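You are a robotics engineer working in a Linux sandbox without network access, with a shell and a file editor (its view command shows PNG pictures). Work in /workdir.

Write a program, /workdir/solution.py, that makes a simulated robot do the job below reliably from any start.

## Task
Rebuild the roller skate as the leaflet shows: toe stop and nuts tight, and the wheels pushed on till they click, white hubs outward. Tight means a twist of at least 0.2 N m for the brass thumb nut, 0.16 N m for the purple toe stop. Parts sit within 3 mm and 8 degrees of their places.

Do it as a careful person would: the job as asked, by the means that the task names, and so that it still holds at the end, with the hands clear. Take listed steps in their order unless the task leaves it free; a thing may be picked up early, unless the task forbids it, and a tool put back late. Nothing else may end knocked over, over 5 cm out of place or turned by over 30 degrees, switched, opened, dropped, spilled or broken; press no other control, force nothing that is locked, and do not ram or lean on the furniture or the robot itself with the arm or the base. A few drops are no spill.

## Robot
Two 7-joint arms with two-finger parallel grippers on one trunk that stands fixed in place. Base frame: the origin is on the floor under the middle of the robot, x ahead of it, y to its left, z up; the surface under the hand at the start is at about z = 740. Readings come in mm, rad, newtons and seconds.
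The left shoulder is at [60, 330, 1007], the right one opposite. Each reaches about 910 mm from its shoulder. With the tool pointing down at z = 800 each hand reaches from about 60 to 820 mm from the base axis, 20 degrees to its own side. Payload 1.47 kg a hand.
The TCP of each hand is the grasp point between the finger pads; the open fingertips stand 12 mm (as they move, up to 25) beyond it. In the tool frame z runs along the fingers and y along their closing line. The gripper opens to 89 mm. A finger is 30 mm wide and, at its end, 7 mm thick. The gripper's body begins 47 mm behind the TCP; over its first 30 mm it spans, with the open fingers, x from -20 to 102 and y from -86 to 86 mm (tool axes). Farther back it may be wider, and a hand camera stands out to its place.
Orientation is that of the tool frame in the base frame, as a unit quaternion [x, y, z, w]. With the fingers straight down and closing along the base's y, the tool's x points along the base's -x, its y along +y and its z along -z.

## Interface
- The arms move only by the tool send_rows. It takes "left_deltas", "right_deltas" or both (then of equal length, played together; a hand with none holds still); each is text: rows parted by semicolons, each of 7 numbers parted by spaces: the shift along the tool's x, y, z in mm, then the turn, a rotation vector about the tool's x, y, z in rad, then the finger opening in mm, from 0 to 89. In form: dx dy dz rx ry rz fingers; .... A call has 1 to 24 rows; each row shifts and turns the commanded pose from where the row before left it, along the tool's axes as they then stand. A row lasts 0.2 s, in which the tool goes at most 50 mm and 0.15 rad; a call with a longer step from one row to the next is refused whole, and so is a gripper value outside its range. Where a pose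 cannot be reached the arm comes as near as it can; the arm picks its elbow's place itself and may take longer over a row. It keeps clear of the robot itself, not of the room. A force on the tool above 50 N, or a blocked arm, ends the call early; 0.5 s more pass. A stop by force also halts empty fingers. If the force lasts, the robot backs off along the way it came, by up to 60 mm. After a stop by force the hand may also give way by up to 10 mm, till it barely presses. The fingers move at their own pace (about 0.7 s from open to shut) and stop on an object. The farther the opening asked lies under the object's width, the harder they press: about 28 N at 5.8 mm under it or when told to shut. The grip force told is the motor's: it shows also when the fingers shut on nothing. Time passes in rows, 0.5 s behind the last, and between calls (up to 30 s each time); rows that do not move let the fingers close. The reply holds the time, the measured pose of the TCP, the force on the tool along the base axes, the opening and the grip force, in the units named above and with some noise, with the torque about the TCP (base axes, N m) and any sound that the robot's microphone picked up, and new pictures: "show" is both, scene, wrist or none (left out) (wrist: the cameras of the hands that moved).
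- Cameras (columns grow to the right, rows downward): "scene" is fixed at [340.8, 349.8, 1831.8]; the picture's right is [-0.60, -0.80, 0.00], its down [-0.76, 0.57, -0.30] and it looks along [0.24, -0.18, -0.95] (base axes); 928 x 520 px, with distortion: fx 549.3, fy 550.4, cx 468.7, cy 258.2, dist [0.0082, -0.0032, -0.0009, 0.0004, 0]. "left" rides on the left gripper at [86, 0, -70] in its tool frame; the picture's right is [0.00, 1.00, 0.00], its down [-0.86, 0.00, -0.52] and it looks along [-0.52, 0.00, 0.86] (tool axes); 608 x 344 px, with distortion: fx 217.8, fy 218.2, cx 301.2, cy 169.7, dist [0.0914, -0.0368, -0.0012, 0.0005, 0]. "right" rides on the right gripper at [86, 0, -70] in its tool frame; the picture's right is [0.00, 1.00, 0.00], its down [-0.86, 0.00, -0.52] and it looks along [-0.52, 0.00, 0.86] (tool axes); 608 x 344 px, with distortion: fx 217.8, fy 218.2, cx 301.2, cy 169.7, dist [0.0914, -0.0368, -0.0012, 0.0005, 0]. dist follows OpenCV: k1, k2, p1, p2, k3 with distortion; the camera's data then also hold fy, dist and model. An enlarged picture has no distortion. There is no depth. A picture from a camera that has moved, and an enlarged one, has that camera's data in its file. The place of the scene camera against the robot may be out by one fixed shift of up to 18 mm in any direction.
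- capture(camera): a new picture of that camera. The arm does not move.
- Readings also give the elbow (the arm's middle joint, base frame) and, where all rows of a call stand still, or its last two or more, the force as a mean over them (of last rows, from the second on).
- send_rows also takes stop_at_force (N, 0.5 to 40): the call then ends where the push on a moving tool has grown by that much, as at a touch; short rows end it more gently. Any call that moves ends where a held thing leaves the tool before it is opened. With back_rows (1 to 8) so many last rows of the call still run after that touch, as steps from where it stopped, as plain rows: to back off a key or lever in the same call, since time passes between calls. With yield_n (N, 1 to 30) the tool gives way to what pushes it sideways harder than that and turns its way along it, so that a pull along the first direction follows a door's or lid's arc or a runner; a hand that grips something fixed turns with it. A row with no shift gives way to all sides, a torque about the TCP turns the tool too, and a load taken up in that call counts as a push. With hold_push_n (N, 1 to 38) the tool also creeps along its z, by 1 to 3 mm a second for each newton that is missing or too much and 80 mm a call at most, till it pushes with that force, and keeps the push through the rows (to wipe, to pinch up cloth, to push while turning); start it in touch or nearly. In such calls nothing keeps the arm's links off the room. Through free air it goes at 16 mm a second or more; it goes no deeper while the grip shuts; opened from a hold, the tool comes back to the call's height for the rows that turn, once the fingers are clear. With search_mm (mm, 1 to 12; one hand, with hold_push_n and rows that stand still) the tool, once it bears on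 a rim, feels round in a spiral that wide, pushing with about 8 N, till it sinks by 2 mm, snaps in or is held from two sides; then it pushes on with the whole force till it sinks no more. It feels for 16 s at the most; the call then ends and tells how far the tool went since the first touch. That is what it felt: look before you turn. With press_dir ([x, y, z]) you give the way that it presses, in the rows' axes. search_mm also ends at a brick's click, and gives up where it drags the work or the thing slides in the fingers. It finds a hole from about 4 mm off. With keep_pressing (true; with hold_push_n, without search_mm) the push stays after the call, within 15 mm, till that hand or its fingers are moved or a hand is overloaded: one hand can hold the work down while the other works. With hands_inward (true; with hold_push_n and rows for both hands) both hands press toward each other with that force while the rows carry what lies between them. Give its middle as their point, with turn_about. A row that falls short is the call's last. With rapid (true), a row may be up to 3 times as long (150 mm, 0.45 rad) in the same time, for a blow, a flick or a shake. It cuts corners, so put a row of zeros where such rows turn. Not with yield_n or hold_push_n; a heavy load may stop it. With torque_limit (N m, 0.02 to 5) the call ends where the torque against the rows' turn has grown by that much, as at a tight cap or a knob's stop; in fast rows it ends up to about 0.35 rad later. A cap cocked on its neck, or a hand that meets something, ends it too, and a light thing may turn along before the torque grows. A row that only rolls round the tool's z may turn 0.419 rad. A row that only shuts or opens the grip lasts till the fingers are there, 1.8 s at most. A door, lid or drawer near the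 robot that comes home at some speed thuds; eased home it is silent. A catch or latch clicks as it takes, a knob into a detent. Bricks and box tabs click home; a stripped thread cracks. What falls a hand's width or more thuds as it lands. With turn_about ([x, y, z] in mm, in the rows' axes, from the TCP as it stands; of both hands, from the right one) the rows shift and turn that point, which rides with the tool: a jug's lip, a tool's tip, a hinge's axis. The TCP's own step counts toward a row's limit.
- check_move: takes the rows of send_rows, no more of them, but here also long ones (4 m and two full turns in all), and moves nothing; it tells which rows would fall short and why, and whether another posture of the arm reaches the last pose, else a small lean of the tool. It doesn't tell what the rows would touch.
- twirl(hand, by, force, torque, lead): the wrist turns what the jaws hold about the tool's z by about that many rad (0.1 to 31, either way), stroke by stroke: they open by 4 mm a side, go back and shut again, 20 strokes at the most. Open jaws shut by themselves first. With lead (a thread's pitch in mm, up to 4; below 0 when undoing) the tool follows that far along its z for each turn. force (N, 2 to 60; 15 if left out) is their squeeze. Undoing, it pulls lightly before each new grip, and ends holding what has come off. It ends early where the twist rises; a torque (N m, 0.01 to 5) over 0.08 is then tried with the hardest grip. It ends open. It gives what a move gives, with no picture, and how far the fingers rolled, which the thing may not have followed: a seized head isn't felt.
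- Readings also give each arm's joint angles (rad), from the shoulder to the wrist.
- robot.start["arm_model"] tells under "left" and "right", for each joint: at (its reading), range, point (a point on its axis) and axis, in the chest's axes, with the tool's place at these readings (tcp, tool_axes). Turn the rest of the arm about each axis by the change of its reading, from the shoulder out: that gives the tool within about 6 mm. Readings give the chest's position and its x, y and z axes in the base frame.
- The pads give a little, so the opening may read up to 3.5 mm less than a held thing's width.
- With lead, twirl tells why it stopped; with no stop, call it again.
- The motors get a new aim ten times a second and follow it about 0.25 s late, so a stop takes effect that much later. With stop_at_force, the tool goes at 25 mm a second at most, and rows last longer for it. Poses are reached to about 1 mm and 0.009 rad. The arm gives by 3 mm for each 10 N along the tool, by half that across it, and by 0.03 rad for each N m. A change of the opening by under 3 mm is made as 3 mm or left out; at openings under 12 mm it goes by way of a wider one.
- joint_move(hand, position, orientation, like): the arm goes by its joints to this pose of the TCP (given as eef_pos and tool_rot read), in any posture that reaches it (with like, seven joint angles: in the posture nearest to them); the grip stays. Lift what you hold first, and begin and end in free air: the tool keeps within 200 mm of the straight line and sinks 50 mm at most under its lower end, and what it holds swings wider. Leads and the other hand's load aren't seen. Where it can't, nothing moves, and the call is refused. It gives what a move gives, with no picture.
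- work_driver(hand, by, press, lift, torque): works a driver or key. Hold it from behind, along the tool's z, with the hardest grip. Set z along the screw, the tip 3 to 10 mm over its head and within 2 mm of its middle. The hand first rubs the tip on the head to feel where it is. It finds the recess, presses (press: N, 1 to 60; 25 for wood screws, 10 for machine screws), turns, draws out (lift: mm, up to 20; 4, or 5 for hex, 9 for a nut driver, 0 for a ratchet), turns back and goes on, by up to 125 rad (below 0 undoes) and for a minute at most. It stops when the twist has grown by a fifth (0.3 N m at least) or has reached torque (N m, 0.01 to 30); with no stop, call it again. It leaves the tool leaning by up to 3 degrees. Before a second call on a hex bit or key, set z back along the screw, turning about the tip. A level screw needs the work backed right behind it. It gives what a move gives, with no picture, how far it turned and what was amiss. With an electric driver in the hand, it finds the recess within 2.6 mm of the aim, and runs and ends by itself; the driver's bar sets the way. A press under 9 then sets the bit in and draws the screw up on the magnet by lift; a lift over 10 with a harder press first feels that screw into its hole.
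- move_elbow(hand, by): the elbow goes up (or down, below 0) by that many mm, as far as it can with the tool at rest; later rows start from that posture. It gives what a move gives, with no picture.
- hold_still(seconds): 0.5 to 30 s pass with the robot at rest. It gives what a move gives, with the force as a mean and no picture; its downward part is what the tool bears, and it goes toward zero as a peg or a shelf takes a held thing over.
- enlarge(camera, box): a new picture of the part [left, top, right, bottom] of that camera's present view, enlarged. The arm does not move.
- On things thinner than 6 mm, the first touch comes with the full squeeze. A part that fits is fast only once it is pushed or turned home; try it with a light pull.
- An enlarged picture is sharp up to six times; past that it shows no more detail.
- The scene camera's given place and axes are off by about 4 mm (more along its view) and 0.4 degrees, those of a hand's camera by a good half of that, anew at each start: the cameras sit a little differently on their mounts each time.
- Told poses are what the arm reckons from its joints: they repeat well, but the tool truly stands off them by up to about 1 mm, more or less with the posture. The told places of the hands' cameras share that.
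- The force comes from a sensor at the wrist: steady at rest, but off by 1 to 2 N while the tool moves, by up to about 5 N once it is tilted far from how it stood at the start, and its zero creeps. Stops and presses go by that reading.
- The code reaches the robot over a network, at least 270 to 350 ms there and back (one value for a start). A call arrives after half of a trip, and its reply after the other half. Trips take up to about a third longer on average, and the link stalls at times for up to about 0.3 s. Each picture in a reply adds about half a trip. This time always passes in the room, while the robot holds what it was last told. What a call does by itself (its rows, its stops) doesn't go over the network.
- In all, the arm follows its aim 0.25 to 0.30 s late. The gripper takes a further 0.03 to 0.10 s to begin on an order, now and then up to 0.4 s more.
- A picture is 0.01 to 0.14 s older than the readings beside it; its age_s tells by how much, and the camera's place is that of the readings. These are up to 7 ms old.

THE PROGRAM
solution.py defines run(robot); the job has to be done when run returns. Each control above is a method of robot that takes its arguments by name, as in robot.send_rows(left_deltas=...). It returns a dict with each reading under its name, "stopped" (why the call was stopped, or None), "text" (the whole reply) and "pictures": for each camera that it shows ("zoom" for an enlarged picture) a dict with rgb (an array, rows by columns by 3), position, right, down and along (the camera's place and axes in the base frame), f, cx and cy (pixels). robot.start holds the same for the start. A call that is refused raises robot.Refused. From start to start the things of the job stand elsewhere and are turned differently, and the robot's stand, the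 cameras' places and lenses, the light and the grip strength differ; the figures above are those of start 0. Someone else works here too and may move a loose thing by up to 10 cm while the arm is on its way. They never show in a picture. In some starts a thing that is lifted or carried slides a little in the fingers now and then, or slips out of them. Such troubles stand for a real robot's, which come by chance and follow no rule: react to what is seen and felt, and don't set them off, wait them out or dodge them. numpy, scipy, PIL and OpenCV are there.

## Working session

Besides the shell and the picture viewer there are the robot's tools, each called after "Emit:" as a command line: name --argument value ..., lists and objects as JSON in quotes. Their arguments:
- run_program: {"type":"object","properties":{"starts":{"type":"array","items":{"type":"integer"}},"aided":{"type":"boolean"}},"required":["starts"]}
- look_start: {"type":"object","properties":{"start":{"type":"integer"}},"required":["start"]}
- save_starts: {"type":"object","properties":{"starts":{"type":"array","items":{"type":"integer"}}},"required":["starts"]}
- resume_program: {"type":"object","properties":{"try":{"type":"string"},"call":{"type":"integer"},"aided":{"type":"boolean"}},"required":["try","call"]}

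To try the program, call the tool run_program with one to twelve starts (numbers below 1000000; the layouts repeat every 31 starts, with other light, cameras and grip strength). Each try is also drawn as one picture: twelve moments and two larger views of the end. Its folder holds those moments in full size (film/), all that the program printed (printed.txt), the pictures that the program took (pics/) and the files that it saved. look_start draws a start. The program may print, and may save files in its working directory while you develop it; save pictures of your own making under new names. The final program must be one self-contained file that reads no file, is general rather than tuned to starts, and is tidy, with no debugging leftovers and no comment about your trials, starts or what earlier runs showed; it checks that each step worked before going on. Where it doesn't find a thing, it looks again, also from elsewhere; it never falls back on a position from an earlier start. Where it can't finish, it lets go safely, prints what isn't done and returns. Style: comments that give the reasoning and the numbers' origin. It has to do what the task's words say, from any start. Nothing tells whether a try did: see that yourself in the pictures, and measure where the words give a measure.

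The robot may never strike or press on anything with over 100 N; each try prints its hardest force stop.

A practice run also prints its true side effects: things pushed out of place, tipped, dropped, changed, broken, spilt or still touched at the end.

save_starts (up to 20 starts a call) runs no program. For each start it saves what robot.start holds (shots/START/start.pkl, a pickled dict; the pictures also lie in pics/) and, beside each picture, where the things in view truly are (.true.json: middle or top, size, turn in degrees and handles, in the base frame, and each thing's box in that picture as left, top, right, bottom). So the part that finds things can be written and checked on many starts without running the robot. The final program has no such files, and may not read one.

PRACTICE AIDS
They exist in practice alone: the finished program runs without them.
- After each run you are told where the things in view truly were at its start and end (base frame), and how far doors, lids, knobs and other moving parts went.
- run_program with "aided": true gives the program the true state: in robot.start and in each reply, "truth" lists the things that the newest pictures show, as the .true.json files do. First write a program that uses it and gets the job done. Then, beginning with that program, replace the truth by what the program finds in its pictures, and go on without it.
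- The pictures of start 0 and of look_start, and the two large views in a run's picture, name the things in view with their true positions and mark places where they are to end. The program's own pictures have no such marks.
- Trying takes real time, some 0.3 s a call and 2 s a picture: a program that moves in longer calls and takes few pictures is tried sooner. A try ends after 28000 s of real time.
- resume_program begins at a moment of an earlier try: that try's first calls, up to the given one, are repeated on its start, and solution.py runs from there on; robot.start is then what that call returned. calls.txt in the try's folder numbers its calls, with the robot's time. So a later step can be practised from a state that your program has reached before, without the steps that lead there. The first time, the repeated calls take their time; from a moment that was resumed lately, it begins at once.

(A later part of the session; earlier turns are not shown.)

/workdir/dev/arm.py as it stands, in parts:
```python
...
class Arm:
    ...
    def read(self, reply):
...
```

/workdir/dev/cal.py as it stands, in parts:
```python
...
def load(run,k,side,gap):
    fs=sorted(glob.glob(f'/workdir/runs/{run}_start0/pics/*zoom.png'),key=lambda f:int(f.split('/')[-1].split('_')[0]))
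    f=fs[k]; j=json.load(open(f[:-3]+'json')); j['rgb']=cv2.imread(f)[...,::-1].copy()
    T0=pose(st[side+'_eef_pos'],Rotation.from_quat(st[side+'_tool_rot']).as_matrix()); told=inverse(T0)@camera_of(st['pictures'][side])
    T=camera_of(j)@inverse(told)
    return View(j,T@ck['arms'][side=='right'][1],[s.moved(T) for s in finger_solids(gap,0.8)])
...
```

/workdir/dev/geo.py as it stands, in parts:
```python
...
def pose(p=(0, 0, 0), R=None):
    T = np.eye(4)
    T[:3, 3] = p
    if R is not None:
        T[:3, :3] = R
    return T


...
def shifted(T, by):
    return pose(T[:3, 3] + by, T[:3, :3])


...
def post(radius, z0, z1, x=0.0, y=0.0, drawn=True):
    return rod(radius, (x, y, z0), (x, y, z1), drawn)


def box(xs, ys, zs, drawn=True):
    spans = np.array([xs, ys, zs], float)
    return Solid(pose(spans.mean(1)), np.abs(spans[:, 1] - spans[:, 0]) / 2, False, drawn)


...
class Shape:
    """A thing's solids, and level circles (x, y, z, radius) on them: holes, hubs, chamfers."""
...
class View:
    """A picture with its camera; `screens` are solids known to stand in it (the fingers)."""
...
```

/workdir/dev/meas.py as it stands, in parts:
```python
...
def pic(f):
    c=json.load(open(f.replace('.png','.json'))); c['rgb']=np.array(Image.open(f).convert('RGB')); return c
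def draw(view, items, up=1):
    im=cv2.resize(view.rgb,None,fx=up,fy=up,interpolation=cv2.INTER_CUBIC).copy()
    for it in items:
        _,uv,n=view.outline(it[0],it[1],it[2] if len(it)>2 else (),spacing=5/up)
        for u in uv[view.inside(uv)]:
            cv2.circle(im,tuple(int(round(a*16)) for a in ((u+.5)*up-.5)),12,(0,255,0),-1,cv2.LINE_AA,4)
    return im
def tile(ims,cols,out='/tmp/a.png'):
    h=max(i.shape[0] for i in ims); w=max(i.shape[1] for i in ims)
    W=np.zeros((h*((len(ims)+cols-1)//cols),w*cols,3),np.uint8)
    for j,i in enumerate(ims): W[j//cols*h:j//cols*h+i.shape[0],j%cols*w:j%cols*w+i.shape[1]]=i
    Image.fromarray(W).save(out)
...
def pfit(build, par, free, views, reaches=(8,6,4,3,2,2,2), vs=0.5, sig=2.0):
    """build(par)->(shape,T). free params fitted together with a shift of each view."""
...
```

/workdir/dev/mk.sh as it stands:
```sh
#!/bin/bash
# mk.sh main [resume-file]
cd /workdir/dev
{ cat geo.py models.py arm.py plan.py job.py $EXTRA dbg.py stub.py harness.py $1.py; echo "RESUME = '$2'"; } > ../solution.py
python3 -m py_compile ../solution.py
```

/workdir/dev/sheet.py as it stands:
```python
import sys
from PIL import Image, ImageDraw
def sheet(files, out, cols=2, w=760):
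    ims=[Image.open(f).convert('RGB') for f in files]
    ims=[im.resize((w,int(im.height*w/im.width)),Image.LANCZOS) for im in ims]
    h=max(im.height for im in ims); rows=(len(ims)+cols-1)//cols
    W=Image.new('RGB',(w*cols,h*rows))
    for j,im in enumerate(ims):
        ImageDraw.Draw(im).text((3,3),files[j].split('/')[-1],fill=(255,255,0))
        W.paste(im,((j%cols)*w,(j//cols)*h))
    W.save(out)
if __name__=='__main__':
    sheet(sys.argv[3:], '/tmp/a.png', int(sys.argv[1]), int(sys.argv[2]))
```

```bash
        if plan.cost > 15:
            part, plan = self.choose(slot, MORE_GRIPS[slot.kind])
        if plan.cost == np.inf:
            self.turn_over(part)
            return
        print(f'== {slot.name}: {plan.arm.name} cost {plan.cost:.2f} from {part.T[:3, 3]} z {(plan.pick @ plan.grip)[:3, 2]} -> {(self.seat(slot) @ plan.place @ plan.grip)[:3, 2]} arc {math.degrees(plan.arc):.0f}')  #D
        self.take(part, plan)
        self.failed.append(plan)
        seat = self.slide_on(slot, plan.place)
        if slot.kind in THREADS:
            self.screw(slot, plan, seat)
        elif slot.kind is WHEEL and not self.push_home(slot, seat):
            print('NO CLICK')
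        self.let_go(slot, seat)
        self.check_seated(slot, part, seat)

    def fill(self, slot):
        self.failed = []
        for _ in range(8):
            try:
                self.empty_hand()
                self.attempt(slot)
            except Trouble as trouble:
                print(f'{slot.name}: {trouble}; trying again')
            if slot.part:
                return
        raise Defeat(f'the {slot.name} could not be fitted')
E
python3 - <<'E'
s=open('/workdir/dev/plan.py').read()
s=s.replace('''    def best(self, poses, hand, way):
        """For each row of poses the cheapest one, as (cost, its index). `way` must be free; its end in reach."""''','''    def room_for(self, points):
        """How far these points are from the nearest solid, if that is under 10 mm."""
        near = ((self.lows < points.max(0) + 10) & (self.highs > points.min(0) - 10)).all(1)
        return min((self.solids[k].distance(points).min() for k in np.flatnonzero(near)), default=10.0)

    def best(self, poses, hand, way, extra=0.0):
        """For each row of poses the cheapest one, as (cost, its index). `way` must be free; its end in reach."""''')
s=s.replace("zip(poses, costs.reshape(len(poses), -1), limbs.reshape(len(poses), -1, 2, 3)):\n            best = (np.inf, 0)","zip(poses, costs.reshape(len(poses), -1) + extra, limbs.reshape(len(poses), -1, 2, 3)):\n            best = (np.inf, 0)")
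open('/workdir/dev/plan.py','w').write(s)
E
cat > harness.py <<'E'

HOLD = False
PROBE = False
class Counting:
    def __init__(self, robot, start, n): self._r, self.start, self.n = robot, start, n
    def __getattr__(self, name):
        f = getattr(self._r, name)
        if name == 'Refused': return f
        def call(**kw):
            self.n += 1
            return f(**kw)
        return call
KINDS = {k.name: k for k in (WASHER, ORANGE, BLUE, NUT, TOE_STOP, WHEEL, TRUCK)}
def checkpoint(job):
    st = dict(n=job.robot.n, start=job.robot.start, skate=job.skate, fixtures=[(s.T, s.half, s.is_round) for s in job.fixtures], boards=job.boards,
              parts=[(p.kind.name, p.T, job.slots.index(p.slot) if p.slot else None, p.home, p.near) for p in job.parts],
              arms=[(a.aim, a.mount, a.opening) for a in job.arms], busy=job.arms.index(job.busy) if job.busy else None)
    pickle.dump(st, open(f'ck{job.robot.n}.pkl', 'wb')); print('CHECKPOINT', job.robot.n)
def restore(robot, file, live=True):
    st = pickle.load(open(file, 'rb'))
    job = Job(Counting(robot, st['start'], st['n']))
    job.skate = st['skate']
    if 'boards' not in st:
        stub_survey(job, 0); job.skate = st['skate']
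        st['parts'] = [p + (q.home, q.near) for p, q in zip(st['parts'], job.parts)]; job.parts = []
    else:
        job.boards = st['boards']
        for T, side in zip(job.boards, (1, -1)): job.fixtures += board_layout(side)[1].placed(T)
    for name, T, k, home, near in st['parts']:
        p = Part(KINDS[name], home); job.parts.append(p); p.T, p.near = T, near
        if k is not None: p.slot = job.slots[k]; p.slot.part = p
    for a, s in zip(job.arms, st['arms']):
        a.aim, a.mount, a.opening = s
        if live: a.send([np.zeros(6)])
    job.busy = None if st['busy'] is None else job.arms[st['busy']]
    return job
E
sed -i 's/job.fixtures += shape.placed(T);/job.boards.append(T); job.fixtures += shape.placed(T);/' stub.py
cat > main.py <<'E'

def run(robot):
    if RESUME:
        job = restore(robot, RESUME)
    else:
        job = Job(Counting(robot, robot.start, 0))
        job.survey()
    try:
        for slot in job.slots:
            if not slot.part:
                checkpoint(job)
                job.fill(slot)
        checkpoint(job)
        print('ALL DONE')
    except Defeat as why:
        print('DEFEAT', why)
    job.use(None)
E
cat > e10.py <<'E'

def run(robot):
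    global PROBE
    job = restore(robot, RESUME)
    PROBE = True
    job.fill(job.slots[-2])
    PROBE = False
    arm = job.overlook(apply(job.boards[0] if job.boards[0][1,3] < 0 else job.boards[1], (-55, 0, 0)))
    B = [b for b in job.boards if b[1,3] < 0][0]
    for k in range(2):
        for x, y in ((0, 80), (0, -80), (-110, 80), (-110, -80)):
            arm.look(around(apply(B, (x, y, 10)), 60))
        if k == 0: arm.move(shifted(arm.aim, np.array([-170, -60, -90])))
    checkpoint(job)
    job.fill(job.slots[-1])
    checkpoint(job)
    job.use(None)
E
cat > t6.py <<'E'
import sys,pickle,time
exec(''.join(open(f'/workdir/dev/{n}.py').read() for n in 'geo models arm plan job dbg stub'.split()))
class R: pass
for st in map(int,sys.argv[1:]):
    r=R(); r.start=pickle.load(open(f'/workdir/shots/{st}/start.pkl','rb')); job=Job(r); stub_survey(job,st)
    for slot in job.slots:
        t0=time.time()
        part,plan=job.choose(slot,GRIPS[slot.kind])
        A=plan.pick@plan.grip; B=job.seat(slot)@plan.place@plan.grip
        f=lambda T:f"z{T[:3,2]} xaz {math.degrees(bearing(T[:3,0])):.0f}"
        print(st,f'{slot.name:26s} {plan.arm.name[0]} {plan.cost:5.2f} from {part.T[:2,3].round()} {f(A)} -> {f(B)} arc {math.degrees(plan.arc):.0f} {time.time()-t0:.1f}s')
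        part.T,part.slot,slot.part=job.seat(slot),slot,part
E
python3 t6.py 0
```

```text
0 toe stop                   l  3.17 from [528. -20.] z[ 0.49 -0.41 -0.77] xaz -40 -> z[ 0.11  0.63 -0.77] xaz 80 arc 200 0.4s
0 lower rear steel washer    l  1.18 from [684. 506.] z[ 0.49  0.1  -0.87] xaz 12 -> z[ 0.47 -0.17 -0.87] xaz -20 arc 0 1.4s
0 lower front steel washer   r  1.17 from [ 753. -205.] z[ 0.49  0.09 -0.87] xaz 11 -> z[ 0.38  0.32 -0.87] xaz 40 arc 0 1.1s
0 rear orange cushion        l  1.40 from [688. 396.] z[ 0.46  0.19 -0.87] xaz 22 -> z[ 0.47 -0.17 -0.87] xaz -20 arc 0 0.8s
0 front orange cushion       r  1.66 from [753. -95.] z[ 0.38  0.32 -0.87] xaz 41 -> z[ 0.38  0.32 -0.87] xaz 40 arc 0 0.3s
0 rear truck                 l  2.54 from [ 637. -219.] z[ 0.3  -0.5  -0.81] xaz -101 -> z[ 0.3  -0.5  -0.81] xaz -101 arc 0 0.6s
0 front truck                l  2.88 from [567. 515.] z[-0.18  0.34 -0.93] xaz 88 -> z[ 0.16 -0.34 -0.93] xaz -94 arc 0 0.3s
0 rear blue cushion          l  1.51 from [686. 451.] z[ 0.64  0.02 -0.77] xaz 2 -> z[ 0.63 -0.11 -0.77] xaz -10 arc 0 0.7s
0 front blue cushion         r  0.96 from [ 753. -150.] z[ 0.63  0.12 -0.77] xaz 11 -> z[ 0.63  0.11 -0.77] xaz 10 arc 0 0.3s
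0 upper rear steel washer    l  1.41 from [690. 341.] z[ 0.54  0.34 -0.77] xaz 32 -> z[ 0.6  -0.22 -0.77] xaz -20 arc 0 0.7s
0 upper front steel washer   r  1.63 from [752. -40.] z[ 0.47  0.18 -0.87] xaz 21 -> z[ 0.47  0.17 -0.87] xaz 20 arc 0 0.4s
0 rear brass thumb nut       l  4.18 from [682. 564.] z[ 0.6   0.24 -0.77] xaz 22 -> z[ 0.41  0.49 -0.77] xaz 50 arc 130 0.5s
0 front brass thumb nut      r  4.55 from [ 754. -263.] z[ 0.75  0.14 -0.64] xaz 11 -> z[-0.13  0.75 -0.64] xaz 100 arc 120 0.3s
0 rear left wheel            l  2.88 from [585. 334.] z[ 0.18 -0.22 -0.96] xaz -90 -> z[ 0.49 -0.22 -0.84] xaz -97 arc 0 1.4s
0 rear right wheel           r  3.26 from [647. -38.] z[ 0.15  0.42 -0.89] xaz 95 -> z[ 0.78  0.42 -0.45] xaz 112 arc 0 1.0s
0 front right wheel          r  2.70 from [ 648. -106.] z[ 0.17  0.23 -0.96] xaz 93 -> z[ 0.63  0.22 -0.75] xaz 98 arc 0 0.7s
0 front left wheel           l  2.73 from [583. 402.] z[ 0.18 -0.22 -0.96] xaz -90 -> z[ 0.63 -0.22 -0.75] xaz -98 arc 0 0.3s
```

```bash
cd /workdir/dev; ./mk.sh e10 /workdir/runs/019_start0/ck521.pkl
```

```text
(no output)
```

Emit:
resume_program --try "019_start0" --call 521

```text
start 0: the program ran to its end; ended at 1245 s after 83 calls; force stops 0; side effects: none; picture: runs/020_start0/film.png
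truly, at the start (base frame, mm): steel washer middle [690.0, 341.0, 760.0], turned -88.0 degrees; orange cushion middle [688.0, 396.0, 756.0], turned -88.0 degrees; blue cushion middle [686.0, 451.0, 755.0], turned -88.0 degrees; steel washer middle [684.0, 506.0, 760.0], turned -88.0 degrees; skate truck middle [580.0, 515.0, 773.0], turned 2.0 degrees; steel washer middle [753.0, -40.0, 760.0], turned -90.0 degrees; orange cushion middle [753.0, -95.0, 756.0], turned -90.0 degrees; blue cushion middle [753.0, -150.0, 755.0], turned -90.0 degrees; steel washer middle [754.0, -205.0, 760.0], turned -90.0 degrees; skate truck middle [650.0, -219.0, 773.0], turned 0.0 degrees; pink wheel middle [585.0, 334.0, 780.0], turned -65.0 degrees; pink wheel middle [583.0, 402.0, 780.0], turned -65.0 degrees; brass thumb nut middle [682.0, 564.0, 755.0], turned -88.0 degrees; pink wheel middle [648.0, -38.0, 780.0], turned -112.0 degrees; pink wheel middle [648.0, -106.0, 780.0], turned -112.0 degrees; brass thumb nut middle [754.0, -263.0, 755.0], turned -90.0 degrees
truly, at the end (base frame, mm): steel washer middle [760.0, 110.0, 946.0], turned -140.0 degrees; blue cushion middle [760.0, 110.0, 938.0], turned -89.0 degrees; steel washer middle [761.0, 110.0, 912.0], turned -120.0 degrees; skate truck middle [663.0, 109.0, 926.0], turned 180.0 degrees; steel washer middle [677.0, 110.0, 946.0], turned -90.0 degrees; orange cushion middle [676.0, 110.0, 921.0], turned -90.0 degrees; blue cushion middle [676.0, 110.0, 938.0], turned -92.0 degrees; steel washer middle [677.0, 111.0, 912.0], turned -60.0 degrees; skate truck middle [773.0, 111.0, 926.0], turned 0.0 degrees; pink wheel middle [783.0, 162.0, 942.0], turned -180.0 degrees; pink wheel middle [653.0, 161.0, 942.0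], turned 0.0 degrees; brass thumb nut middle [760.0, 110.0, 954.0], turned -60.0 degrees; pink wheel middle [784.0, 59.0, 942.0], turned 0.0 degrees; pink wheel middle [652.0, 58.0, 942.0], turned 0.0 degrees; brass thumb nut middle [676.0, 110.0, 954.0], turned -14.0 degrees; purple toe stop middle [528.0, -20.0, 756.0], turned -128.0 degrees
03] g88.8 q-0.2 0.1 -0.0 1.8 0.3 1.2 -1.9
1197.2 l move<take<attempt p[584.1 403.5 848.2] F[0.  0.7 0.7] M[-0.06  0.   -0.03] g74.0 q-0.2 0.3 0.0 2.1 0.4 0.7 -2.1
  pick wheel 0.52 (array([582.84, 400.77, 781.3 ]), array([-1.51, -1.96,  0.67]), array([-0. , -0. , -0.2]))
1201.8 l move<take<attempt p[582.5 401.6 784. ] F[0.  0.8 0.5] M[-0.09  0.01 -0.03] g74.0 q-0.2 0.4 0.1 2.1 0.5 0.5 -2.1
1203.9 l fingers<take<attempt p[582.1 401.9 784.1] F[0.7 0.6 0.8] M[-0.06  0.02 -0.03] g52.8 q-0.3 0.4 0.1 2.1 0.5 0.5 -2.1
1208.5 l move<carry<slide_on p[649.6 198.6 944. ] F[ 0.6  0.6 -0.4] M[-0.05  0.09 -0.1 ] g52.8 q-0.0 0.2 0.3 2.2 0.5 0.0 -1.9
  held 0.63 [-0.15  0.01 -0.08] [ 0.   -0.07 -0.  ] slid 0.68 [-1.2   0.1   0.55] [-0.26 -0.87 -0.01]
  host 0.55 [-0.74  1.67  0.07] pin 0.26 [-0.1   0.01  0.24]
1211.3 l move<slide_on<attempt p[648.  192.4 944. ] F[-0.1  1.3 -0.9] M[-0.1  -0.04 -0.1 ] g52.8 q-0.0 0.2 0.3 2.2 0.5 0.0 -1.9
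1230.6 l feel<slide_on<attempt p[649.9 161.3 944.9] F[-1.5  5.5  0. ] M[-0.03  0.07 -0.15] g52.8 q0.2 0.2 0.1 2.2 0.3 -0.0 -1.6 the left tool went since the first touch: [1.3, -1.6, 0.4]
  felt [-0.31  1.63 -0.42]
  push [-0.31  1.63 -0.42] [ 1.   -1.16  5.49] [0. 0. 0.]
1231.8 l move<push_home<attempt p[649.9 161.2 944.9] F[-4.2 11.2  1.1] M[ 0.    0.08 -0.21] g52.8 q0.2 0.2 0.1 2.2 0.3 -0.0 -1.6
  push [-0.31  1.63 -0.51] [ 3.61 -2.53 11.17] [ 0.28 -0.31 -3.93]
1232.9 l move<push_home<attempt p[649.8 161.  945. ] F[-2.4 13.7 -0.3] M[-0.01  0.08 -0.18] g52.8 q0.2 0.2 0.1 2.2 0.3 -0.0 -1.6
  push [-0.18  1.62 -0.69] [ 1.4  -2.06 13.69] [ 1.21 -1.01 -7.69]
1234.1 l move<push_home<attempt p[649.2 160.1 945.1] F[-3.9 17.5  0.3] M[ 0.06  0.08 -0.24] g52.8 q0.2 0.2 0.1 2.2 0.2 -0.0 -1.6 heard: snap
  push [ 0.27  1.22 -1.59] [ 2.85 -2.83 17.48] [  1.22  -1.23 -10.78]
1235.3 l move<push_home<attempt p[649.3 160.1 945.1] F[-1.6  6.5 -0.2] M[-0.06  0.   -0.33] g52.8 q0.2 0.2 0.1 2.2 0.2 -0.0 -1.6
1237.4 l fingers<let_go<attempt p[649.3 160.  945.1] F[0.2 0.7 0.3] M[-0.06  0.05 -0.09] g64.8 q0.2 0.2 0.1 2.2 0.2 -0.0 -1.6
1239.4 l move<let_go<attempt p[650.6 191.9 946.3] F[0.  1.  0.6] M[-0.08  0.06 -0.11] g64.8 q-0.0 0.2 0.3 2.2 0.4 -0.0 -1.8
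  seated 0.57 [ 0.57  0.66 -1.37] [-0.42  0.    0.  ]
CHECKPOINT 602
1242.0 l move<rise<use p[ 623.   198.  1045.9] F[0.2 1.3 0.5] M[-0.11  0.08 -0.14] g64.8 q0.0 -0.1 0.2 2.2 0.3 0.3 -1.6
1244.9 l swing<park<use p[ 434.9  517.3 1109.6] F[0.2 0.6 0.5] M[-0.07  0.06 -0.05] g65.2 q-0.5 -0.6 -0.0 2.4 -0.0 0.9 0.0
```

```bash
cd /workdir/runs/020_start0; cut -c1-230 printed.txt | head -60; ls pics | grep png; python3 /workdir/dev/sheet.py 3 608 $(ls pics/*zoom.png | sed -n 4,11p)
```

```text
1051.2 l restore p[ 435.4  517.5 1109.6] F[0.2 0.8 0. ] M[-0.09  0.03 -0.06] g64.8 q-0.5 -0.6 0.0 2.3 0.0 0.9 0.0
1052.4 r restore p[780.5  19.9 943.6] F[ 0.1 -1.2 -0.3] M[0.12 0.04 0.05] g64.8 q0.3 0.8 0.2 1.5 0.1 -0.0 -1.5
== front right wheel: right cost 2.70 from [ 647.61 -105.93  780.  ] z [ 0.17  0.23 -0.96] -> [ 0.63  0.22 -0.75] arc 0
1055.0 r move<rise<use p[ 756.9    7.5 1044.4] F[-0.1 -1.1 -0.2] M[0.11 0.02 0.03] g64.8 q0.3 0.5 0.2 1.5 0.1 0.1 -1.4
1057.2 r swing<take<attempt p[ 646.6 -107.  1045.3] F[-0.1 -0.4 -0.2] M[ 0.08  0.04 -0.02] g64.8 q0.2 0.3 0.1 1.5 0.2 1.1 -1.3
1059.6 r move<take<attempt p[ 646.7 -107.1  848.1] F[ 0.  -0.6 -0.1] M[ 0.1   0.04 -0.03] g74.0 q0.2 0.5 0.1 1.8 0.2 0.6 -1.4
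  pick wheel 0.55 (array([ 646.41, -105.18,  780.08]), array([-1.2 ,  0.75,  0.08]), array([0.  , 0.  , 0.06]))
1064.3 r move<take<attempt p[ 645.5 -106.5  783.9] F[-0.1 -0.4 -0.4] M[ 0.09  0.02 -0.02] g74.0 q0.2 0.6 0.1 1.8 0.2 0.5 -1.4
1066.4 r fingers<take<attempt p[ 645.9 -106.6  784.3] F[ 0.  -0.4 -0.2] M[ 0.09  0.02 -0.01] g52.8 q0.2 0.6 0.1 1.8 0.2 0.5 -1.4
1071.0 r move<carry<slide_on p[648.   16.3 945.8] F[-0.1 -0.8 -0.8] M[0.1  0.03 0.  ] g52.8 q0.6 0.4 -0.1 1.9 -0.5 0.2 -0.6
  held 0.7 [ 0.06 -0.09  0.27] [0.06 0.01 0.  ] slid 0.7 [-0.12 -0.14  0.4 ] [ 0.43 -0.05  0.  ]
  host 0.52 [ 0.98  2.04 -0.3 ] pin 0.38 [ 0.19 -0.01  0.38]
1073.4 r move<slide_on<attempt p[650.3  27.4 945.3] F[ 0.2 -0.9 -0.7] M[0.1  0.08 0.02] g52.8 q0.6 0.4 -0.1 1.9 -0.5 0.2 -0.6
1094.0 r feel<slide_on<attempt p[649.2  57.7 945.7] F[-1.8 -7.2 -5.9] M[ 0.04  0.1  -0.03] g52.8 q0.7 0.5 -0.1 1.8 -0.5 0.2 -0.6 the right tool went since the first touch: [-0.9, 1.3, 0.7]
  felt [ 0.41 -0.34  0.33]
  push [ 0.41 -0.34  0.33] [-3.36  5.23  7.16] [0. 0. 0.]
1095.3 r move<push_home<attempt p[649.6  57.8 945.5] F[ -4.5 -13.4  -2.8] M[0.05 0.09 0.05] g52.8 q0.7 0.5 -0.1 1.8 -0.5 0.2 -0.6
  push [-0.   -0.54  0.24] [ 0.76  5.36 13.36] [-0.59  1.76 -3.95]
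1096.5 r move<push_home<attempt p[649.7  57.9 945.4] F[ -4.6 -18.   -2. ] M[0.07 0.09 0.11] g52.8 q0.7 0.5 -0.1 1.8 -0.5 0.2 -0.6
  push [-0.15 -0.55  0.15] [ 1.45  4.96 17.96] [-0.23  3.34 -7.82]
1097.7 r move<push_home<attempt p[649.6  58.  945.4] F[ -5.8 -22.   -0.2] M[0.06 0.11 0.14] g52.8 q0.7 0.5 -0.1 1.8 -0.5 0.2 -0.6
  push [-0.09 -0.47  0.07] [ 3.6   4.75 21.96] [  0.14   4.74 -11.73]
1098.8 r move<push_home<attempt p[649.5  58.2 945.3] F[ -5.8 -25.3   0.3] M[0.06 0.08 0.1 ] g52.8 q0.7 0.5 -0.1 1.8 -0.5 0.2 -0.6
  push [-0.11 -0.34 -0.11] [ 3.99  4.46 25.26] [  1.2    6.06 -15.51]
1100.0 r move<push_home<attempt p[648.9  59.2 945.3] F[ -7.  -29.6   1.2] M[0.02 0.09 0.14] g52.8 q0.7 0.5 -0.1 1.8 -0.6 0.2 -0.6 heard: snap
  push [ 0.27  0.11 -1.1 ] [ 5.46  4.83 29.55] [  1.98   6.98 -18.56]
1101.1 r move<push_home<attempt p[648.9  59.4 945.3] F[ -5.6 -33.9   1.4] M[-0.04  0.12  0.16] g52.8 q0.7 0.5 -0.1 1.8 -0.6 0.2 -0.5
  push [ 0.27  0.11 -1.27] [ 4.72  3.67 33.87] [  3.65   8.44 -22.4 ]
1102.3 r move<push_home<attempt p[649.   59.6 945.1] F[ -4.  -36.6   0.8] M[-0.13  0.12  0.12] g52.8 q0.7 0.5 -0.1 1.8 -0.6 0.3 -0.5
  push [ 0.04  0.16 -1.43] [ 3.23  2.85 36.57] [  5.32   9.45 -26.18]
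1103.4 r move<push_home<attempt p[649.2  60.8 945.2] F[ -1.9 -37.3   0.9] M[-0.25  0.12  0.15] g52.8 q0.7 0.5 -0.1 1.8 -0.6 0.3 -0.5
  push [-0.02 -0.07 -2.61] [ 1.96  1.18 37.29] [  6.39  10.55 -28.45]
1104.7 r move<push_home<attempt p[648.9  68.6 945.1] F[  3.8 -29.9  -1.4] M[-0.43 -0.14  0.05] g52.8 q0.7 0.5 -0.1 1.7 -0.6 0.3 -0.5
  push [  0.09   0.16 -10.43] [-3.47 -1.77 29.92] [  6.84  10.69 -23.91]
1106.2 r move<push_home<attempt p[649.   69.3 945.5] F[-0.9 -6.4 -5.6] M[ 0.03  0.04 -0.02] g52.8 q0.7 0.5 -0.1 1.7 -0.6 0.3 -0.5
1108.0 r fingers<let_go<attempt p[649.   69.4 945.7] F[ 0.  -0.7 -0.1] M[0.09 0.05 0.  ] g64.8 q0.7 0.5 -0.1 1.7 -0.6 0.3 -0.5
1109.8 r move<let_go<attempt p[648.9  38.7 950.5] F[ 0.  -0.7 -0.4] M[0.1  0.03 0.  ] g64.8 q0.7 0.4 -0.1 1.8 -0.6 0.2 -0.6
  seated 0.6 [ 0.37  0.65 -0.52] [-0.3  -0.21  0.  ]
1112.5 r move<rise<use p[ 624.7   23.3 1049.5] F[ 0.  -0.9 -0.1] M[0.11 0.06 0.01] g64.8 q0.6 0.2 -0.0 1.8 -0.4 0.4 -0.7
1115.3 r swing<overlook p[ 651.6 -163.5 1045.4] F[ 0.1 -0.5 -0.1] M[ 0.08  0.06 -0.01] g64.8 q0.3 0.1 -0.0 1.8 0.0 0.7 -0.0
1117.4 r fingers<overlook p[ 652.3 -164.5 1045.1] F[ 0.  -0.5  0. ] M[ 0.09  0.05 -0.02] g88.8 q0.3 0.1 -0.0 1.8 0.0 0.7 -0.0
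1122.3 r move p[ 481.7 -224.4  954.9] F[ 0.  -0.6 -0.2] M[ 0.1   0.05 -0.02] g88.8 q0.3 -0.4 -0.0 2.6 -0.0 0.4 -0.0
CHECKPOINT 558
== front left wheel: left cost 2.75 from [582.66 402.31 780.  ] z [ 0.18 -0.22 -0.96] -> [ 0.62 -0.23 -0.75] arc 0
1126.9 r move<rise<use p[ 455.5 -231.  1044.4] F[-0.1 -0.5 -0.1] M[ 0.08  0.04 -0.02] g88.8 q0.2 -0.6 -0.0 2.5 0.0 0.8 -0.0
1128.8 r swing<park<use p[ 472.  -412.5 1110.4] F[ 0.1 -0.4  0.1] M[ 0.06  0.07 -0.02] g88.8 q-0.2 -0.6 -0.0 2.3 -0.0 0.9 0.0
1132.0 l swing<take<attempt p[ 582.3  402.6 1044.3] F[-0.1  0.5  0.8] M[-0.04  0.01 -0.03] g64.8 q-0.2 0.1 0.0 1.8 0.3 1.2 -1.9
1134.4 l move<take<attempt p[581.9 403.4 848.3] F[0.1 0.9 0.7] M[-0.09  0.02 -0.04] g74.0 q-0.2 0.3 0.0 2.1 0.4 0.7 -2.1
  pick wheel 0.1 (array([591.81, 389.91, 780.73]), array([  9.15, -12.41,   0.73]), array([ 0.  ,  0.  , -0.13]))
front left wheel: the wheel is not where it was; trying again
1137.3 l move<rise<use p[ 554.9  399.8 1045.5] F[0.2 0.7 0.3] M[-0.07  0.02 -0.03] g74.0 q-0.3 -0.0 0.0 1.9 0.3 1.2 -1.9
1140.5 l swing<overlook<hunt p[ 537.4  396.6 1044.8] F[0.1 0.9 0.6] M[-0.11  0.05 -0.07] g74.0 q-0.1 -0.3 0.0 2.3 0.0 0.7 0.0
1141.8 l fingers<overlook<hunt p[ 537.4  396.6 1044.9] F[-0.1  0.6  0.5] M[-0.08  0.01 -0.06] g88.8 q-0.1 -0.3 0.0 2.3 0.0 0.7 -0.0
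  stray wheel 0.73 (array([584.15, 336.8 , 770.3 ]), array([0.02, 0.01, 1.  ]))
1146.0 l move<pick_out<hunt p[ 471.1  474.6 1044.8] F[0.3 0.4 0.7] M[-0.06  0.07 -0.04] g88.8 q-0.2 -0.5 -0.2 2.4 0.0 0.7 -0.2
  two looks 0.58 [584.3  336.49 771.23] [-0.01  0.04  1.  ] level 0.32 [584.49 335.13 765.  ] [-0.  0.  1.]
  hub 1.0 0.93 [44. 42. 34.] [181.  58.  82.]
== turn over wheel: left cost 4.72 z [ 0.71 -0.03 -0.7 ] -> [ 0.33  0.72 -0.61] at [582.66 402.31 782.  ]
1156.9 l swing<take<turn_over p[ 567.5  336.6 1044.8] F[0.4 1.2 0.7] M[-0.11  0.13 -0.13] g88.8 q0.1 -0.3 -0.1 2.5 0.1 0.2 -0.1
1159.8 l move<take<turn_over p[566.6 336.7 845.2] F[0.2 0.6 0.6] M[-0.04  0.08 -0.07] g74.0 q0.8 0.4 -1.0 2.6 -0.6 -0.7 0.7
592_zoom.png
598_zoom.png
602_zoom.png
618_zoom.png
622_zoom.png
623_zoom.png
624_zoom.png
625_zoom.png
627_zoom.png
628_zoom.png
629_zoom.png
630_zoom.png
635_zoom.png
639_zoom.png
640_zoom.png
642_zoom.png
646_zoom.png
656_zoom.png
657_zoom.png
659_zoom.png
662_zoom.png
666_zoom.png
676_zoom.png
```

View /tmp/a.png

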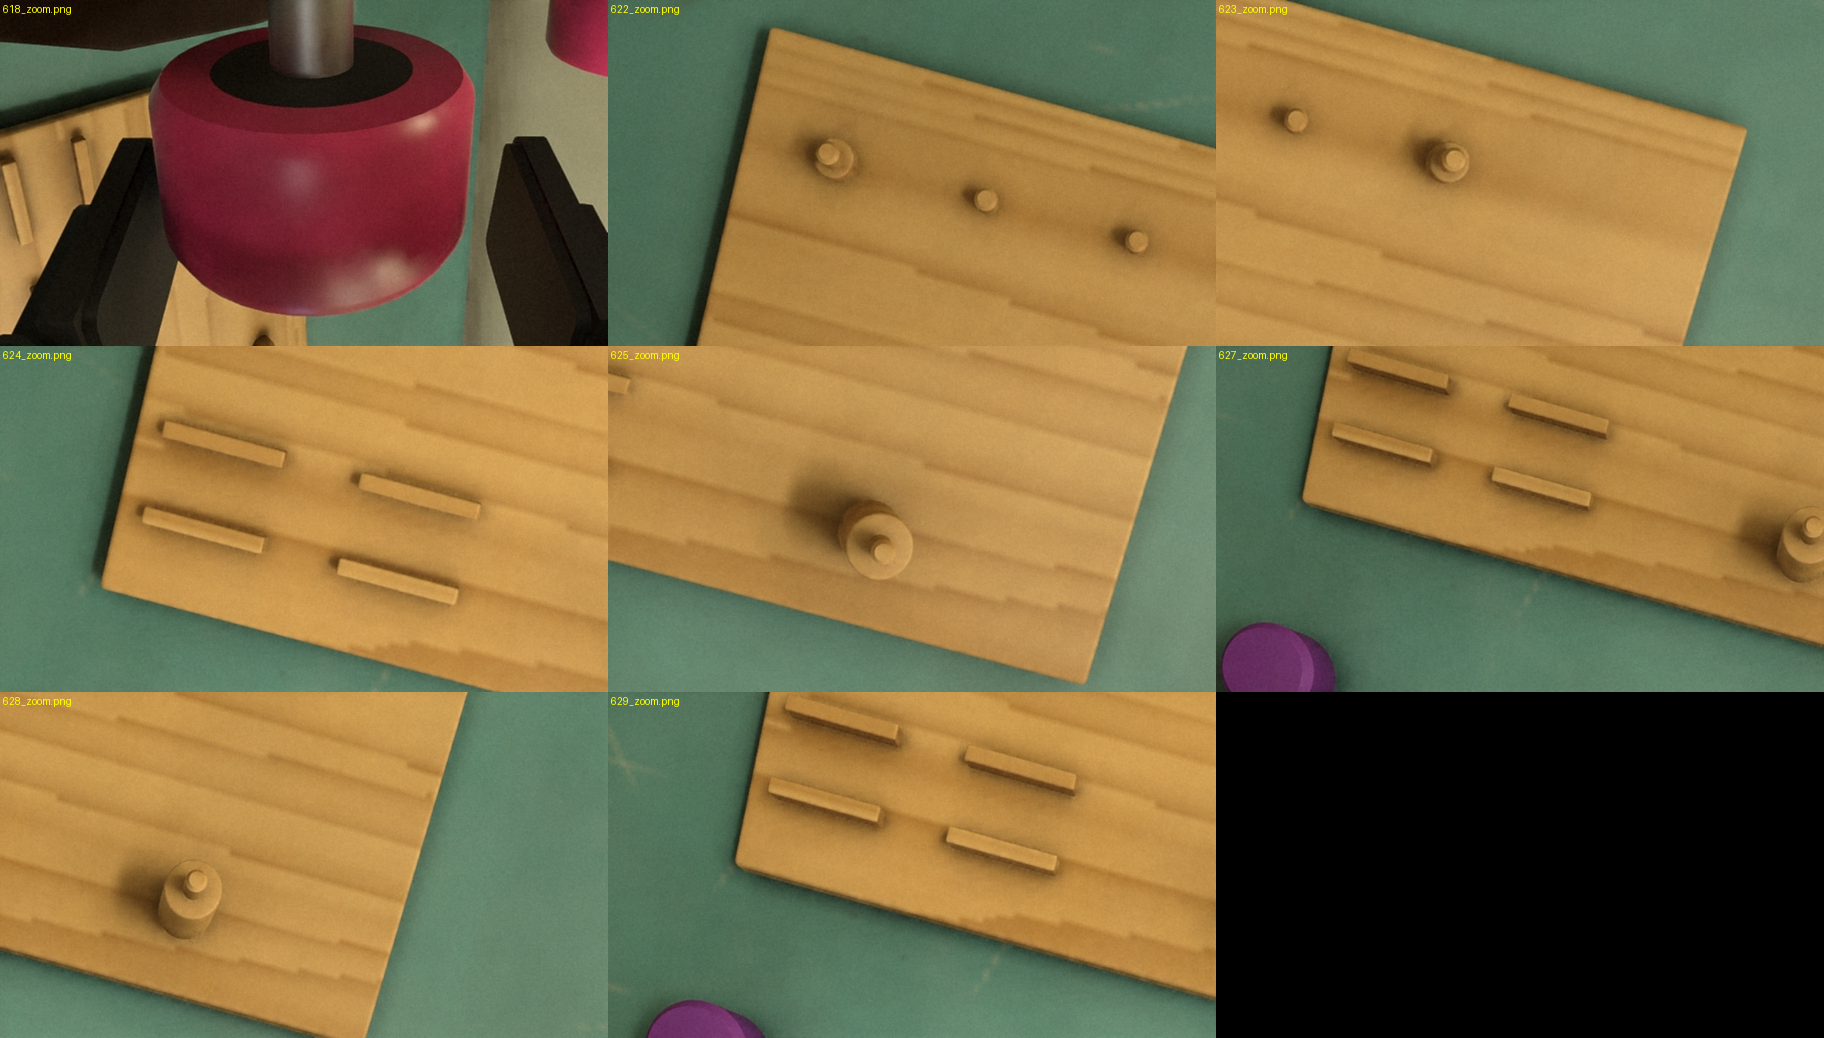

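```bash
cd /workdir/dev; cat meas.py | head -80; sed -n 60,90p ../runs/020_start0/printed.txt | cut -c1-220
```

```text
import sys,json,glob; sys.path.insert(0,'/workdir/dev')
from geo import *
from PIL import Image
np.set_printoptions(precision=2, suppress=True, linewidth=160)
def pic(f):
    c=json.load(open(f.replace('.png','.json'))); c['rgb']=np.array(Image.open(f).convert('RGB')); return c
def draw(view, items, up=1):
    im=cv2.resize(view.rgb,None,fx=up,fy=up,interpolation=cv2.INTER_CUBIC).copy()
    for it in items:
        _,uv,n=view.outline(it[0],it[1],it[2] if len(it)>2 else (),spacing=5/up)
        for u in uv[view.inside(uv)]:
            cv2.circle(im,tuple(int(round(a*16)) for a in ((u+.5)*up-.5)),12,(0,255,0),-1,cv2.LINE_AA,4)
    return im
def tile(ims,cols,out='/tmp/a.png'):
    h=max(i.shape[0] for i in ims); w=max(i.shape[1] for i in ims)
    W=np.zeros((h*((len(ims)+cols-1)//cols),w*cols,3),np.uint8)
    for j,i in enumerate(ims): W[j//cols*h:j//cols*h+i.shape[0],j%cols*w:j%cols*w+i.shape[1]]=i
    Image.fromarray(W).save(out)
def tool_axes(p):
    r,d,a=(np.array(p[k]) for k in('right','down','along'))
    return np.c_[-.857*d-.515*a, r, -.515*d+.857*a]

def ext(gap): return 55*math.sqrt(1-(0.645-(89-gap)/110)**2)-42.04
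def fing(T,gap):
    g=gap/2; e=ext(gap); out=[]
    for s in (-1,1):
        out+= [box((-17,17),(s*(g-1),s*(g+9)),(-30+e,14+e)).moved(T), box((-17,17),(s*g,s*(g+16)),(-50+e,2+e)).moved(T), box((-17,17),(s*g,s*(g+42)),(-80,-28+e)).moved(T)]
    return out
def mkview(f,he=(-1.78,.64,-1.,-1.73,-2.86,-4.44),gap=89):
    p=pic(f); A=tool_axes(p); T=pose(np.array(p['position'])-A@[86,0,-70],A)
    v=View(p,shifted(camera_of(p),A@np.array(he[:3])),fing(T,gap)); v.axes=v.axes@spin(A@np.array(he[3:])/1000).T; v.T=T
    return v
def pfit(build, par, free, views, reaches=(8,6,4,3,2,2,2), vs=0.5, sig=2.0):
    """build(par)->(shape,T). free params fitted together with a shift of each view."""
    par=dict(par); par0=dict(par); sh=np.zeros((len(views),3)); eye0=[v.eye.copy() for v in views]
    for reach in reaches:
        rows=[];rhs=[];W=[]
        shape,T=build(par)
        for j,v in enumerate(views):
            step=3*v.pixel_size(T[:3,3])
            def alle(shape,T,cnt=None):
                return [e for s in shape.placed(T) if s.drawn for e in s.edges(v.eye,step)]+[circle(apply(T,c[:3]),T[:3,:3],c[3],step) for c in shape.circles]
            E=alle(shape,T); pts=np.concatenate([e[0] for e in E]); tan=np.concatenate([e[1] for e in E]); eid=np.concatenate([[i]*len(e[0]) for i,e in enumerate(E)])
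            seen=np.ones(len(pts),bool)
            for s in shape.placed(T)+v.screens: seen&=~s.hides(v.eye,pts)
            uv=v.project(pts); seen&=v.inside(uv,4)
            pts,tan,uv,eid=pts[seen],tan[seen],uv[seen],eid[seen]
            al=unit(v.project(pts+.05*tan)-uv); n=np.c_[-al[:,1],al[:,0]]
            off,cl=v.edge_peaks(uv,n,reach); w=cl*np.exp(-2*(off/reach)**2); b=np.arange(len(uv)),w.argmax(1); off,w=off[b],w[b]
            J=np.zeros((len(pts),len(free)+3*len(views)))
            for i,k in enumerate(free):
                p2=dict(par); h=.02; p2[k]+=h; E2=alle(*build(p2))
                for e in np.unique(eid):
                    m=eid==e
                    if len(E2)!=len(E): continue
                    q,t=E2[e]; 
                    if len(q)!=len(E[e][0]):
                        p2[k]-=2*h; E3=alle(*build(p2)); p2[k]+=2*h; q=2*E[e][0]-E3[e][0] if len(E3[e][0])==len(E[e][0]) else q
                    if len(q)==len(E[e][0]): d=((pts[m][:,None]-E[e][0][None])**2).sum(2).argmin(1); J[m,i]=((v.project(q[d])-uv[m])*n[m]).sum(1)/h
            for a in range(3): J[:,len(free)+3*j+a]=((v.project(pts-.01*np.eye(3)[a])-uv)*n).sum(1)/.01
            rows.append(J);rhs.append(off);W.append(w/8)
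        J=np.concatenate(rows);r=np.concatenate(rhs);w=np.concatenate(W)
        pr=np.r_[[1/sig**2]*len(free),[1/vs**2]*sh.size]; cur=np.r_[[par[k]-par0[k] for k in free],sh.ravel()]
        H=J.T@(J*w[:,None])+np.diag(pr)
        d=np.linalg.solve(H,J.T@(w*r)-pr*cur)
        for i,k in enumerate(free): par[k]+=d[i]
        sh+=d[len(free):].reshape(-1,3)
        for v,e,s in zip(views,eye0,sh): v.eye=e+s
    sd=np.sqrt(np.diag(np.linalg.inv(H)))
    print(' '.join(f'{k}={par[k]:.2f}(±{sd[i]:.2f})' for i,k in enumerate(free))); print('view shifts',sh.round(2).tolist(),'support',w.mean()*8)
    return par
1159.8 l move<take<turn_over p[566.6 336.7 845.2] F[0.2 0.6 0.6] M[-0.04  0.08 -0.07] g74.0 q0.8 0.4 -1.0 2.6 -0.6 -0.7 0.7
  pick wheel 0.7 (array([583.6 , 335.78, 773.59]), array([-0.7 , -0.71,  2.36]), array([ 0.,  0., -0.]))
1164.2 l move<take<turn_over p[565.9 336.7 788.7] F[0.3 0.6 0.5] M[-0.05  0.08 -0.07] g74.0 q0.7 0.7 -0.8 2.6 -0.5 -0.9 0.7
1166.2 l fingers<take<turn_over p[565.8 336.7 788.8] F[0.2 0.9 0.7] M[-0.08  0.09 -0.09] g54.0 q0.7 0.7 -0.8 2.6 -0.5 -0.9 0.7
1172.2 l move<carry<lay_down p[ 574.   384.1 1020.2] F[ 0.   0.5 -0.3] M[-0.09  0.02 -0.04] g53.6 q0.1 -0.0 0.1 2.1 -1.1 1.1 -0.6
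1174.6 l move<carry<lay_down p[574.6 384.6 822.2] F[0.2 0.3 0.1] M[-0.1   0.05 -0.02] g53.6 q0.1 0.4 0.1 2.2 -1.4 0.9 -0.1
1177.0 l move<lay_down<turn_over p[574.2 384.2 797.6] F[ 0.2  0.5 -0.2] M[-0.09  0.04 -0.01] g53.6 q0.1 0.4 0.1 2.2 -1.4 0.9 0.0
1178.4 l fingers<lay_down<turn_over p[574.2 384.2 797.7] F[0.3 0.6 0.8] M[-0.11  0.05 -0.01] g64.8 q0.1 0.4 0.1 2.2 -1.4 0.9 0.0
1181.0 l move<rise<use p[ 547.1  381.5 1045.2] F[0.2 0.7 0.7] M[-0.12  0.05 -0.02] g64.8 q0.1 -0.1 0.1 2.2 -1.0 1.1 -0.6
1183.5 l swing<overlook<hunt p[ 538.1  396.8 1045.5] F[0.1 0.9 0.8] M[-0.12  0.06 -0.06] g64.8 q-0.1 -0.3 -0.0 2.3 -0.0 0.7 0.0
1184.8 l fingers<overlook<hunt p[ 538.2  396.4 1045.4] F[0.2 0.7 0.4] M[-0.08  0.04 -0.05] g88.8 q-0.1 -0.3 -0.0 2.3 -0.0 0.7 0.0
  stray wheel 0.47 (array([584.11, 402.73, 776.13]), array([ 0.03, -1.  ,  0.01]))
1189.4 l move<pick_out<hunt p[ 495.9  242.1 1044.8] F[0.3 0.8 0.3] M[-0.11  0.06 -0.06] g88.8 q-0.0 -0.4 0.3 2.4 -0.1 0.8 0.4
  two looks 0.48 [584.35 402.73 780.63] [ 0.04 -1.   -0.  ] level 0.23 [584.41 402.79 776.39] [ 0.03 -1.   -0.  ]
  hub 1.0 0.35 [41. 33. 20.] [166.  53.  69.]
== front left wheel: left cost 2.75 from [584.35 402.73 780.63] z [ 0.18 -0.22 -0.96] -> [ 0.62 -0.23 -0.75] arc 0
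1194.8 l swing<take<attempt p[ 583.2  404.3 1045.2] F[0.3 0.7 0.3] M[-0.07  0.04 -0.03] g88.8 q-0.2 0.1 -0.0 1.8 0.3 1.2 -1.9
1197.2 l move<take<attempt p[584.1 403.5 848.2] F[0.  0.7 0.7] M[-0.06  0.   -0.03] g74.0 q-0.2 0.3 0.0 2.1 0.4 0.7 -2.1
  pick wheel 0.52 (array([582.84, 400.77, 781.3 ]), array([-1.51, -1.96,  0.67]), array([-0. , -0. , -0.2]))
1201.8 l move<take<attempt p[582.5 401.6 784. ] F[0.  0.8 0.5] M[-0.09  0.01 -0.03] g74.0 q-0.2 0.4 0.1 2.1 0.5 0.5 -2.1
1203.9 l fingers<take<attempt p[582.1 401.9 784.1] F[0.7 0.6 0.8] M[-0.06  0.02 -0.03] g52.8 q-0.3 0.4 0.1 2.1 0.5 0.5 -2.1
1208.5 l move<carry<slide_on p[649.6 198.6 944. ] F[ 0.6  0.6 -0.4] M[-0.05  0.09 -0.1 ] g52.8 q-0.0 0.2 0.3 2.2 0.5 0.0 -1.9
  held 0.63 [-0.15  0.01 -0.08] [ 0.   -0.07 -0.  ] slid 0.68 [-1.2   0.1   0.55] [-0.26 -0.87 -0.01]
  host 0.55 [-0.74  1.67  0.07] pin 0.26 [-0.1   0.01  0.24]
1211.3 l move<slide_on<attempt p[648.  192.4 944. ] F[-0.1  1.3 -0.9] M[-0.1  -0.04 -0.1 ] g52.8 q-0.0 0.2 0.3 2.2 0.5 0.0 -1.9
1230.6 l feel<slide_on<attempt p[649.9 161.3 944.9] F[-1.5  5.5  0. ] M[-0.03  0.07 -0.15] g52.8 q0.2 0.2 0.1 2.2 0.3 -0.0 -1.6 the left tool went since the first touch: [1.3, -1.6, 0.4]
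  felt [-0.31  1.63 -0.42]
  push [-0.31  1.63 -0.42] [ 1.   -1.16  5.49] [0. 0. 0.]
1231.8 l move<push_home<attempt p[649.9 161.2 944.9] F[-4.2 11.2  1.1] M[ 0.    0.08 -0.21] g52.8 q0.2 0.2 0.1 2.2 0.3 -0.0 -1.6
  push [-0.31  1.63 -0.51] [ 3.61 -2.53 11.17] [ 0.28 -0.31 -3.93]
1232.9 l move<push_home<attempt p[649.8 161.  945. ] F[-2.4 13.7 -0.3] M[-0.01  0.08 -0.18] g52.8 q0.2 0.2 0.1 2.2 0.3 -0.0 -1.6
```

```bash
cd /workdir/dev; cat > t9.py <<'E'
exec(open('/workdir/dev/meas.py').read()); exec(open('/workdir/dev/models.py').read())
import pickle
st=pickle.load(open('/workdir/runs/020_start0/ck558.pkl','rb')); B=[b for b in st['boards'] if b[1,3]<0][0]; mount=st['arms'][1][1]
told=pose((86,0,-70),np.c_[[0,1,0],[-.857,0,-.515],[-.515,0,.857]])
vs=[]
for n in (622,623,624,625,627,628,630,629):
    p=pic(f'/workdir/runs/020_start0/pics/{n}_zoom.png'); vs.append(View(p))
side=-1
def build(p):
    s=[box((-148,38.5),(side*-143,side*153),(-10,0))]
    for y in (-110,55): s+=[post(p['rw'],0,8,0,side*y),post(p['r'],8,p['hw'],0,side*y)]
    for y in (-55,0): s+=[post(p['r'],0,p['hc'],0,side*y)]
    s+=[post(p['rt'],0,24,-117,side*68),post(p['r'],24,p['ht'],-117,side*68)]
    for y in (-113,-45):
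        for x in (-1,1): s+=[box((-105+x*p['xr']-2.5,-105+x*p['xr']+2.5),(side*y-p['lr'],side*y+p['lr']),(0,p['hr']))]
    return Shape(s),shifted(B,(p['x'],p['y'],0))
par=dict(rw=7,r=4,hw=18,hc=14,rt=11,ht=36,xr=15,lr=20,hr=6,x=0,y=0)
par=pfit(build,par,list(par),vs,reaches=(12,10,8,6,4,3,2,2),vs=2,sig=3)
tile([draw(v,[build(par)]) for v in vs],3)
E
python3 t9.py
```

```text
rw=6.70(±0.13) r=3.92(±0.07) hw=11.57(±0.98) hc=6.12(±1.49) rt=10.77(±0.07) ht=33.41(±0.58) xr=15.09(±0.05) lr=20.79(±0.13) hr=3.04(±0.20) x=-2.46(±0.69) y=-0.44(±0.69)
view shifts [[-0.13, -0.39, -5.57], [-0.6, 0.18, -4.47], [-2.5, -0.02, -5.65], [0.82, 0.33, -4.84], [0.02, -0.09, -4.2], [1.68, 0.04, -6.06], [1.67, 0.02, -6.2], [0.13, 0.13, -4.62]] support 0.5012225815062532
```

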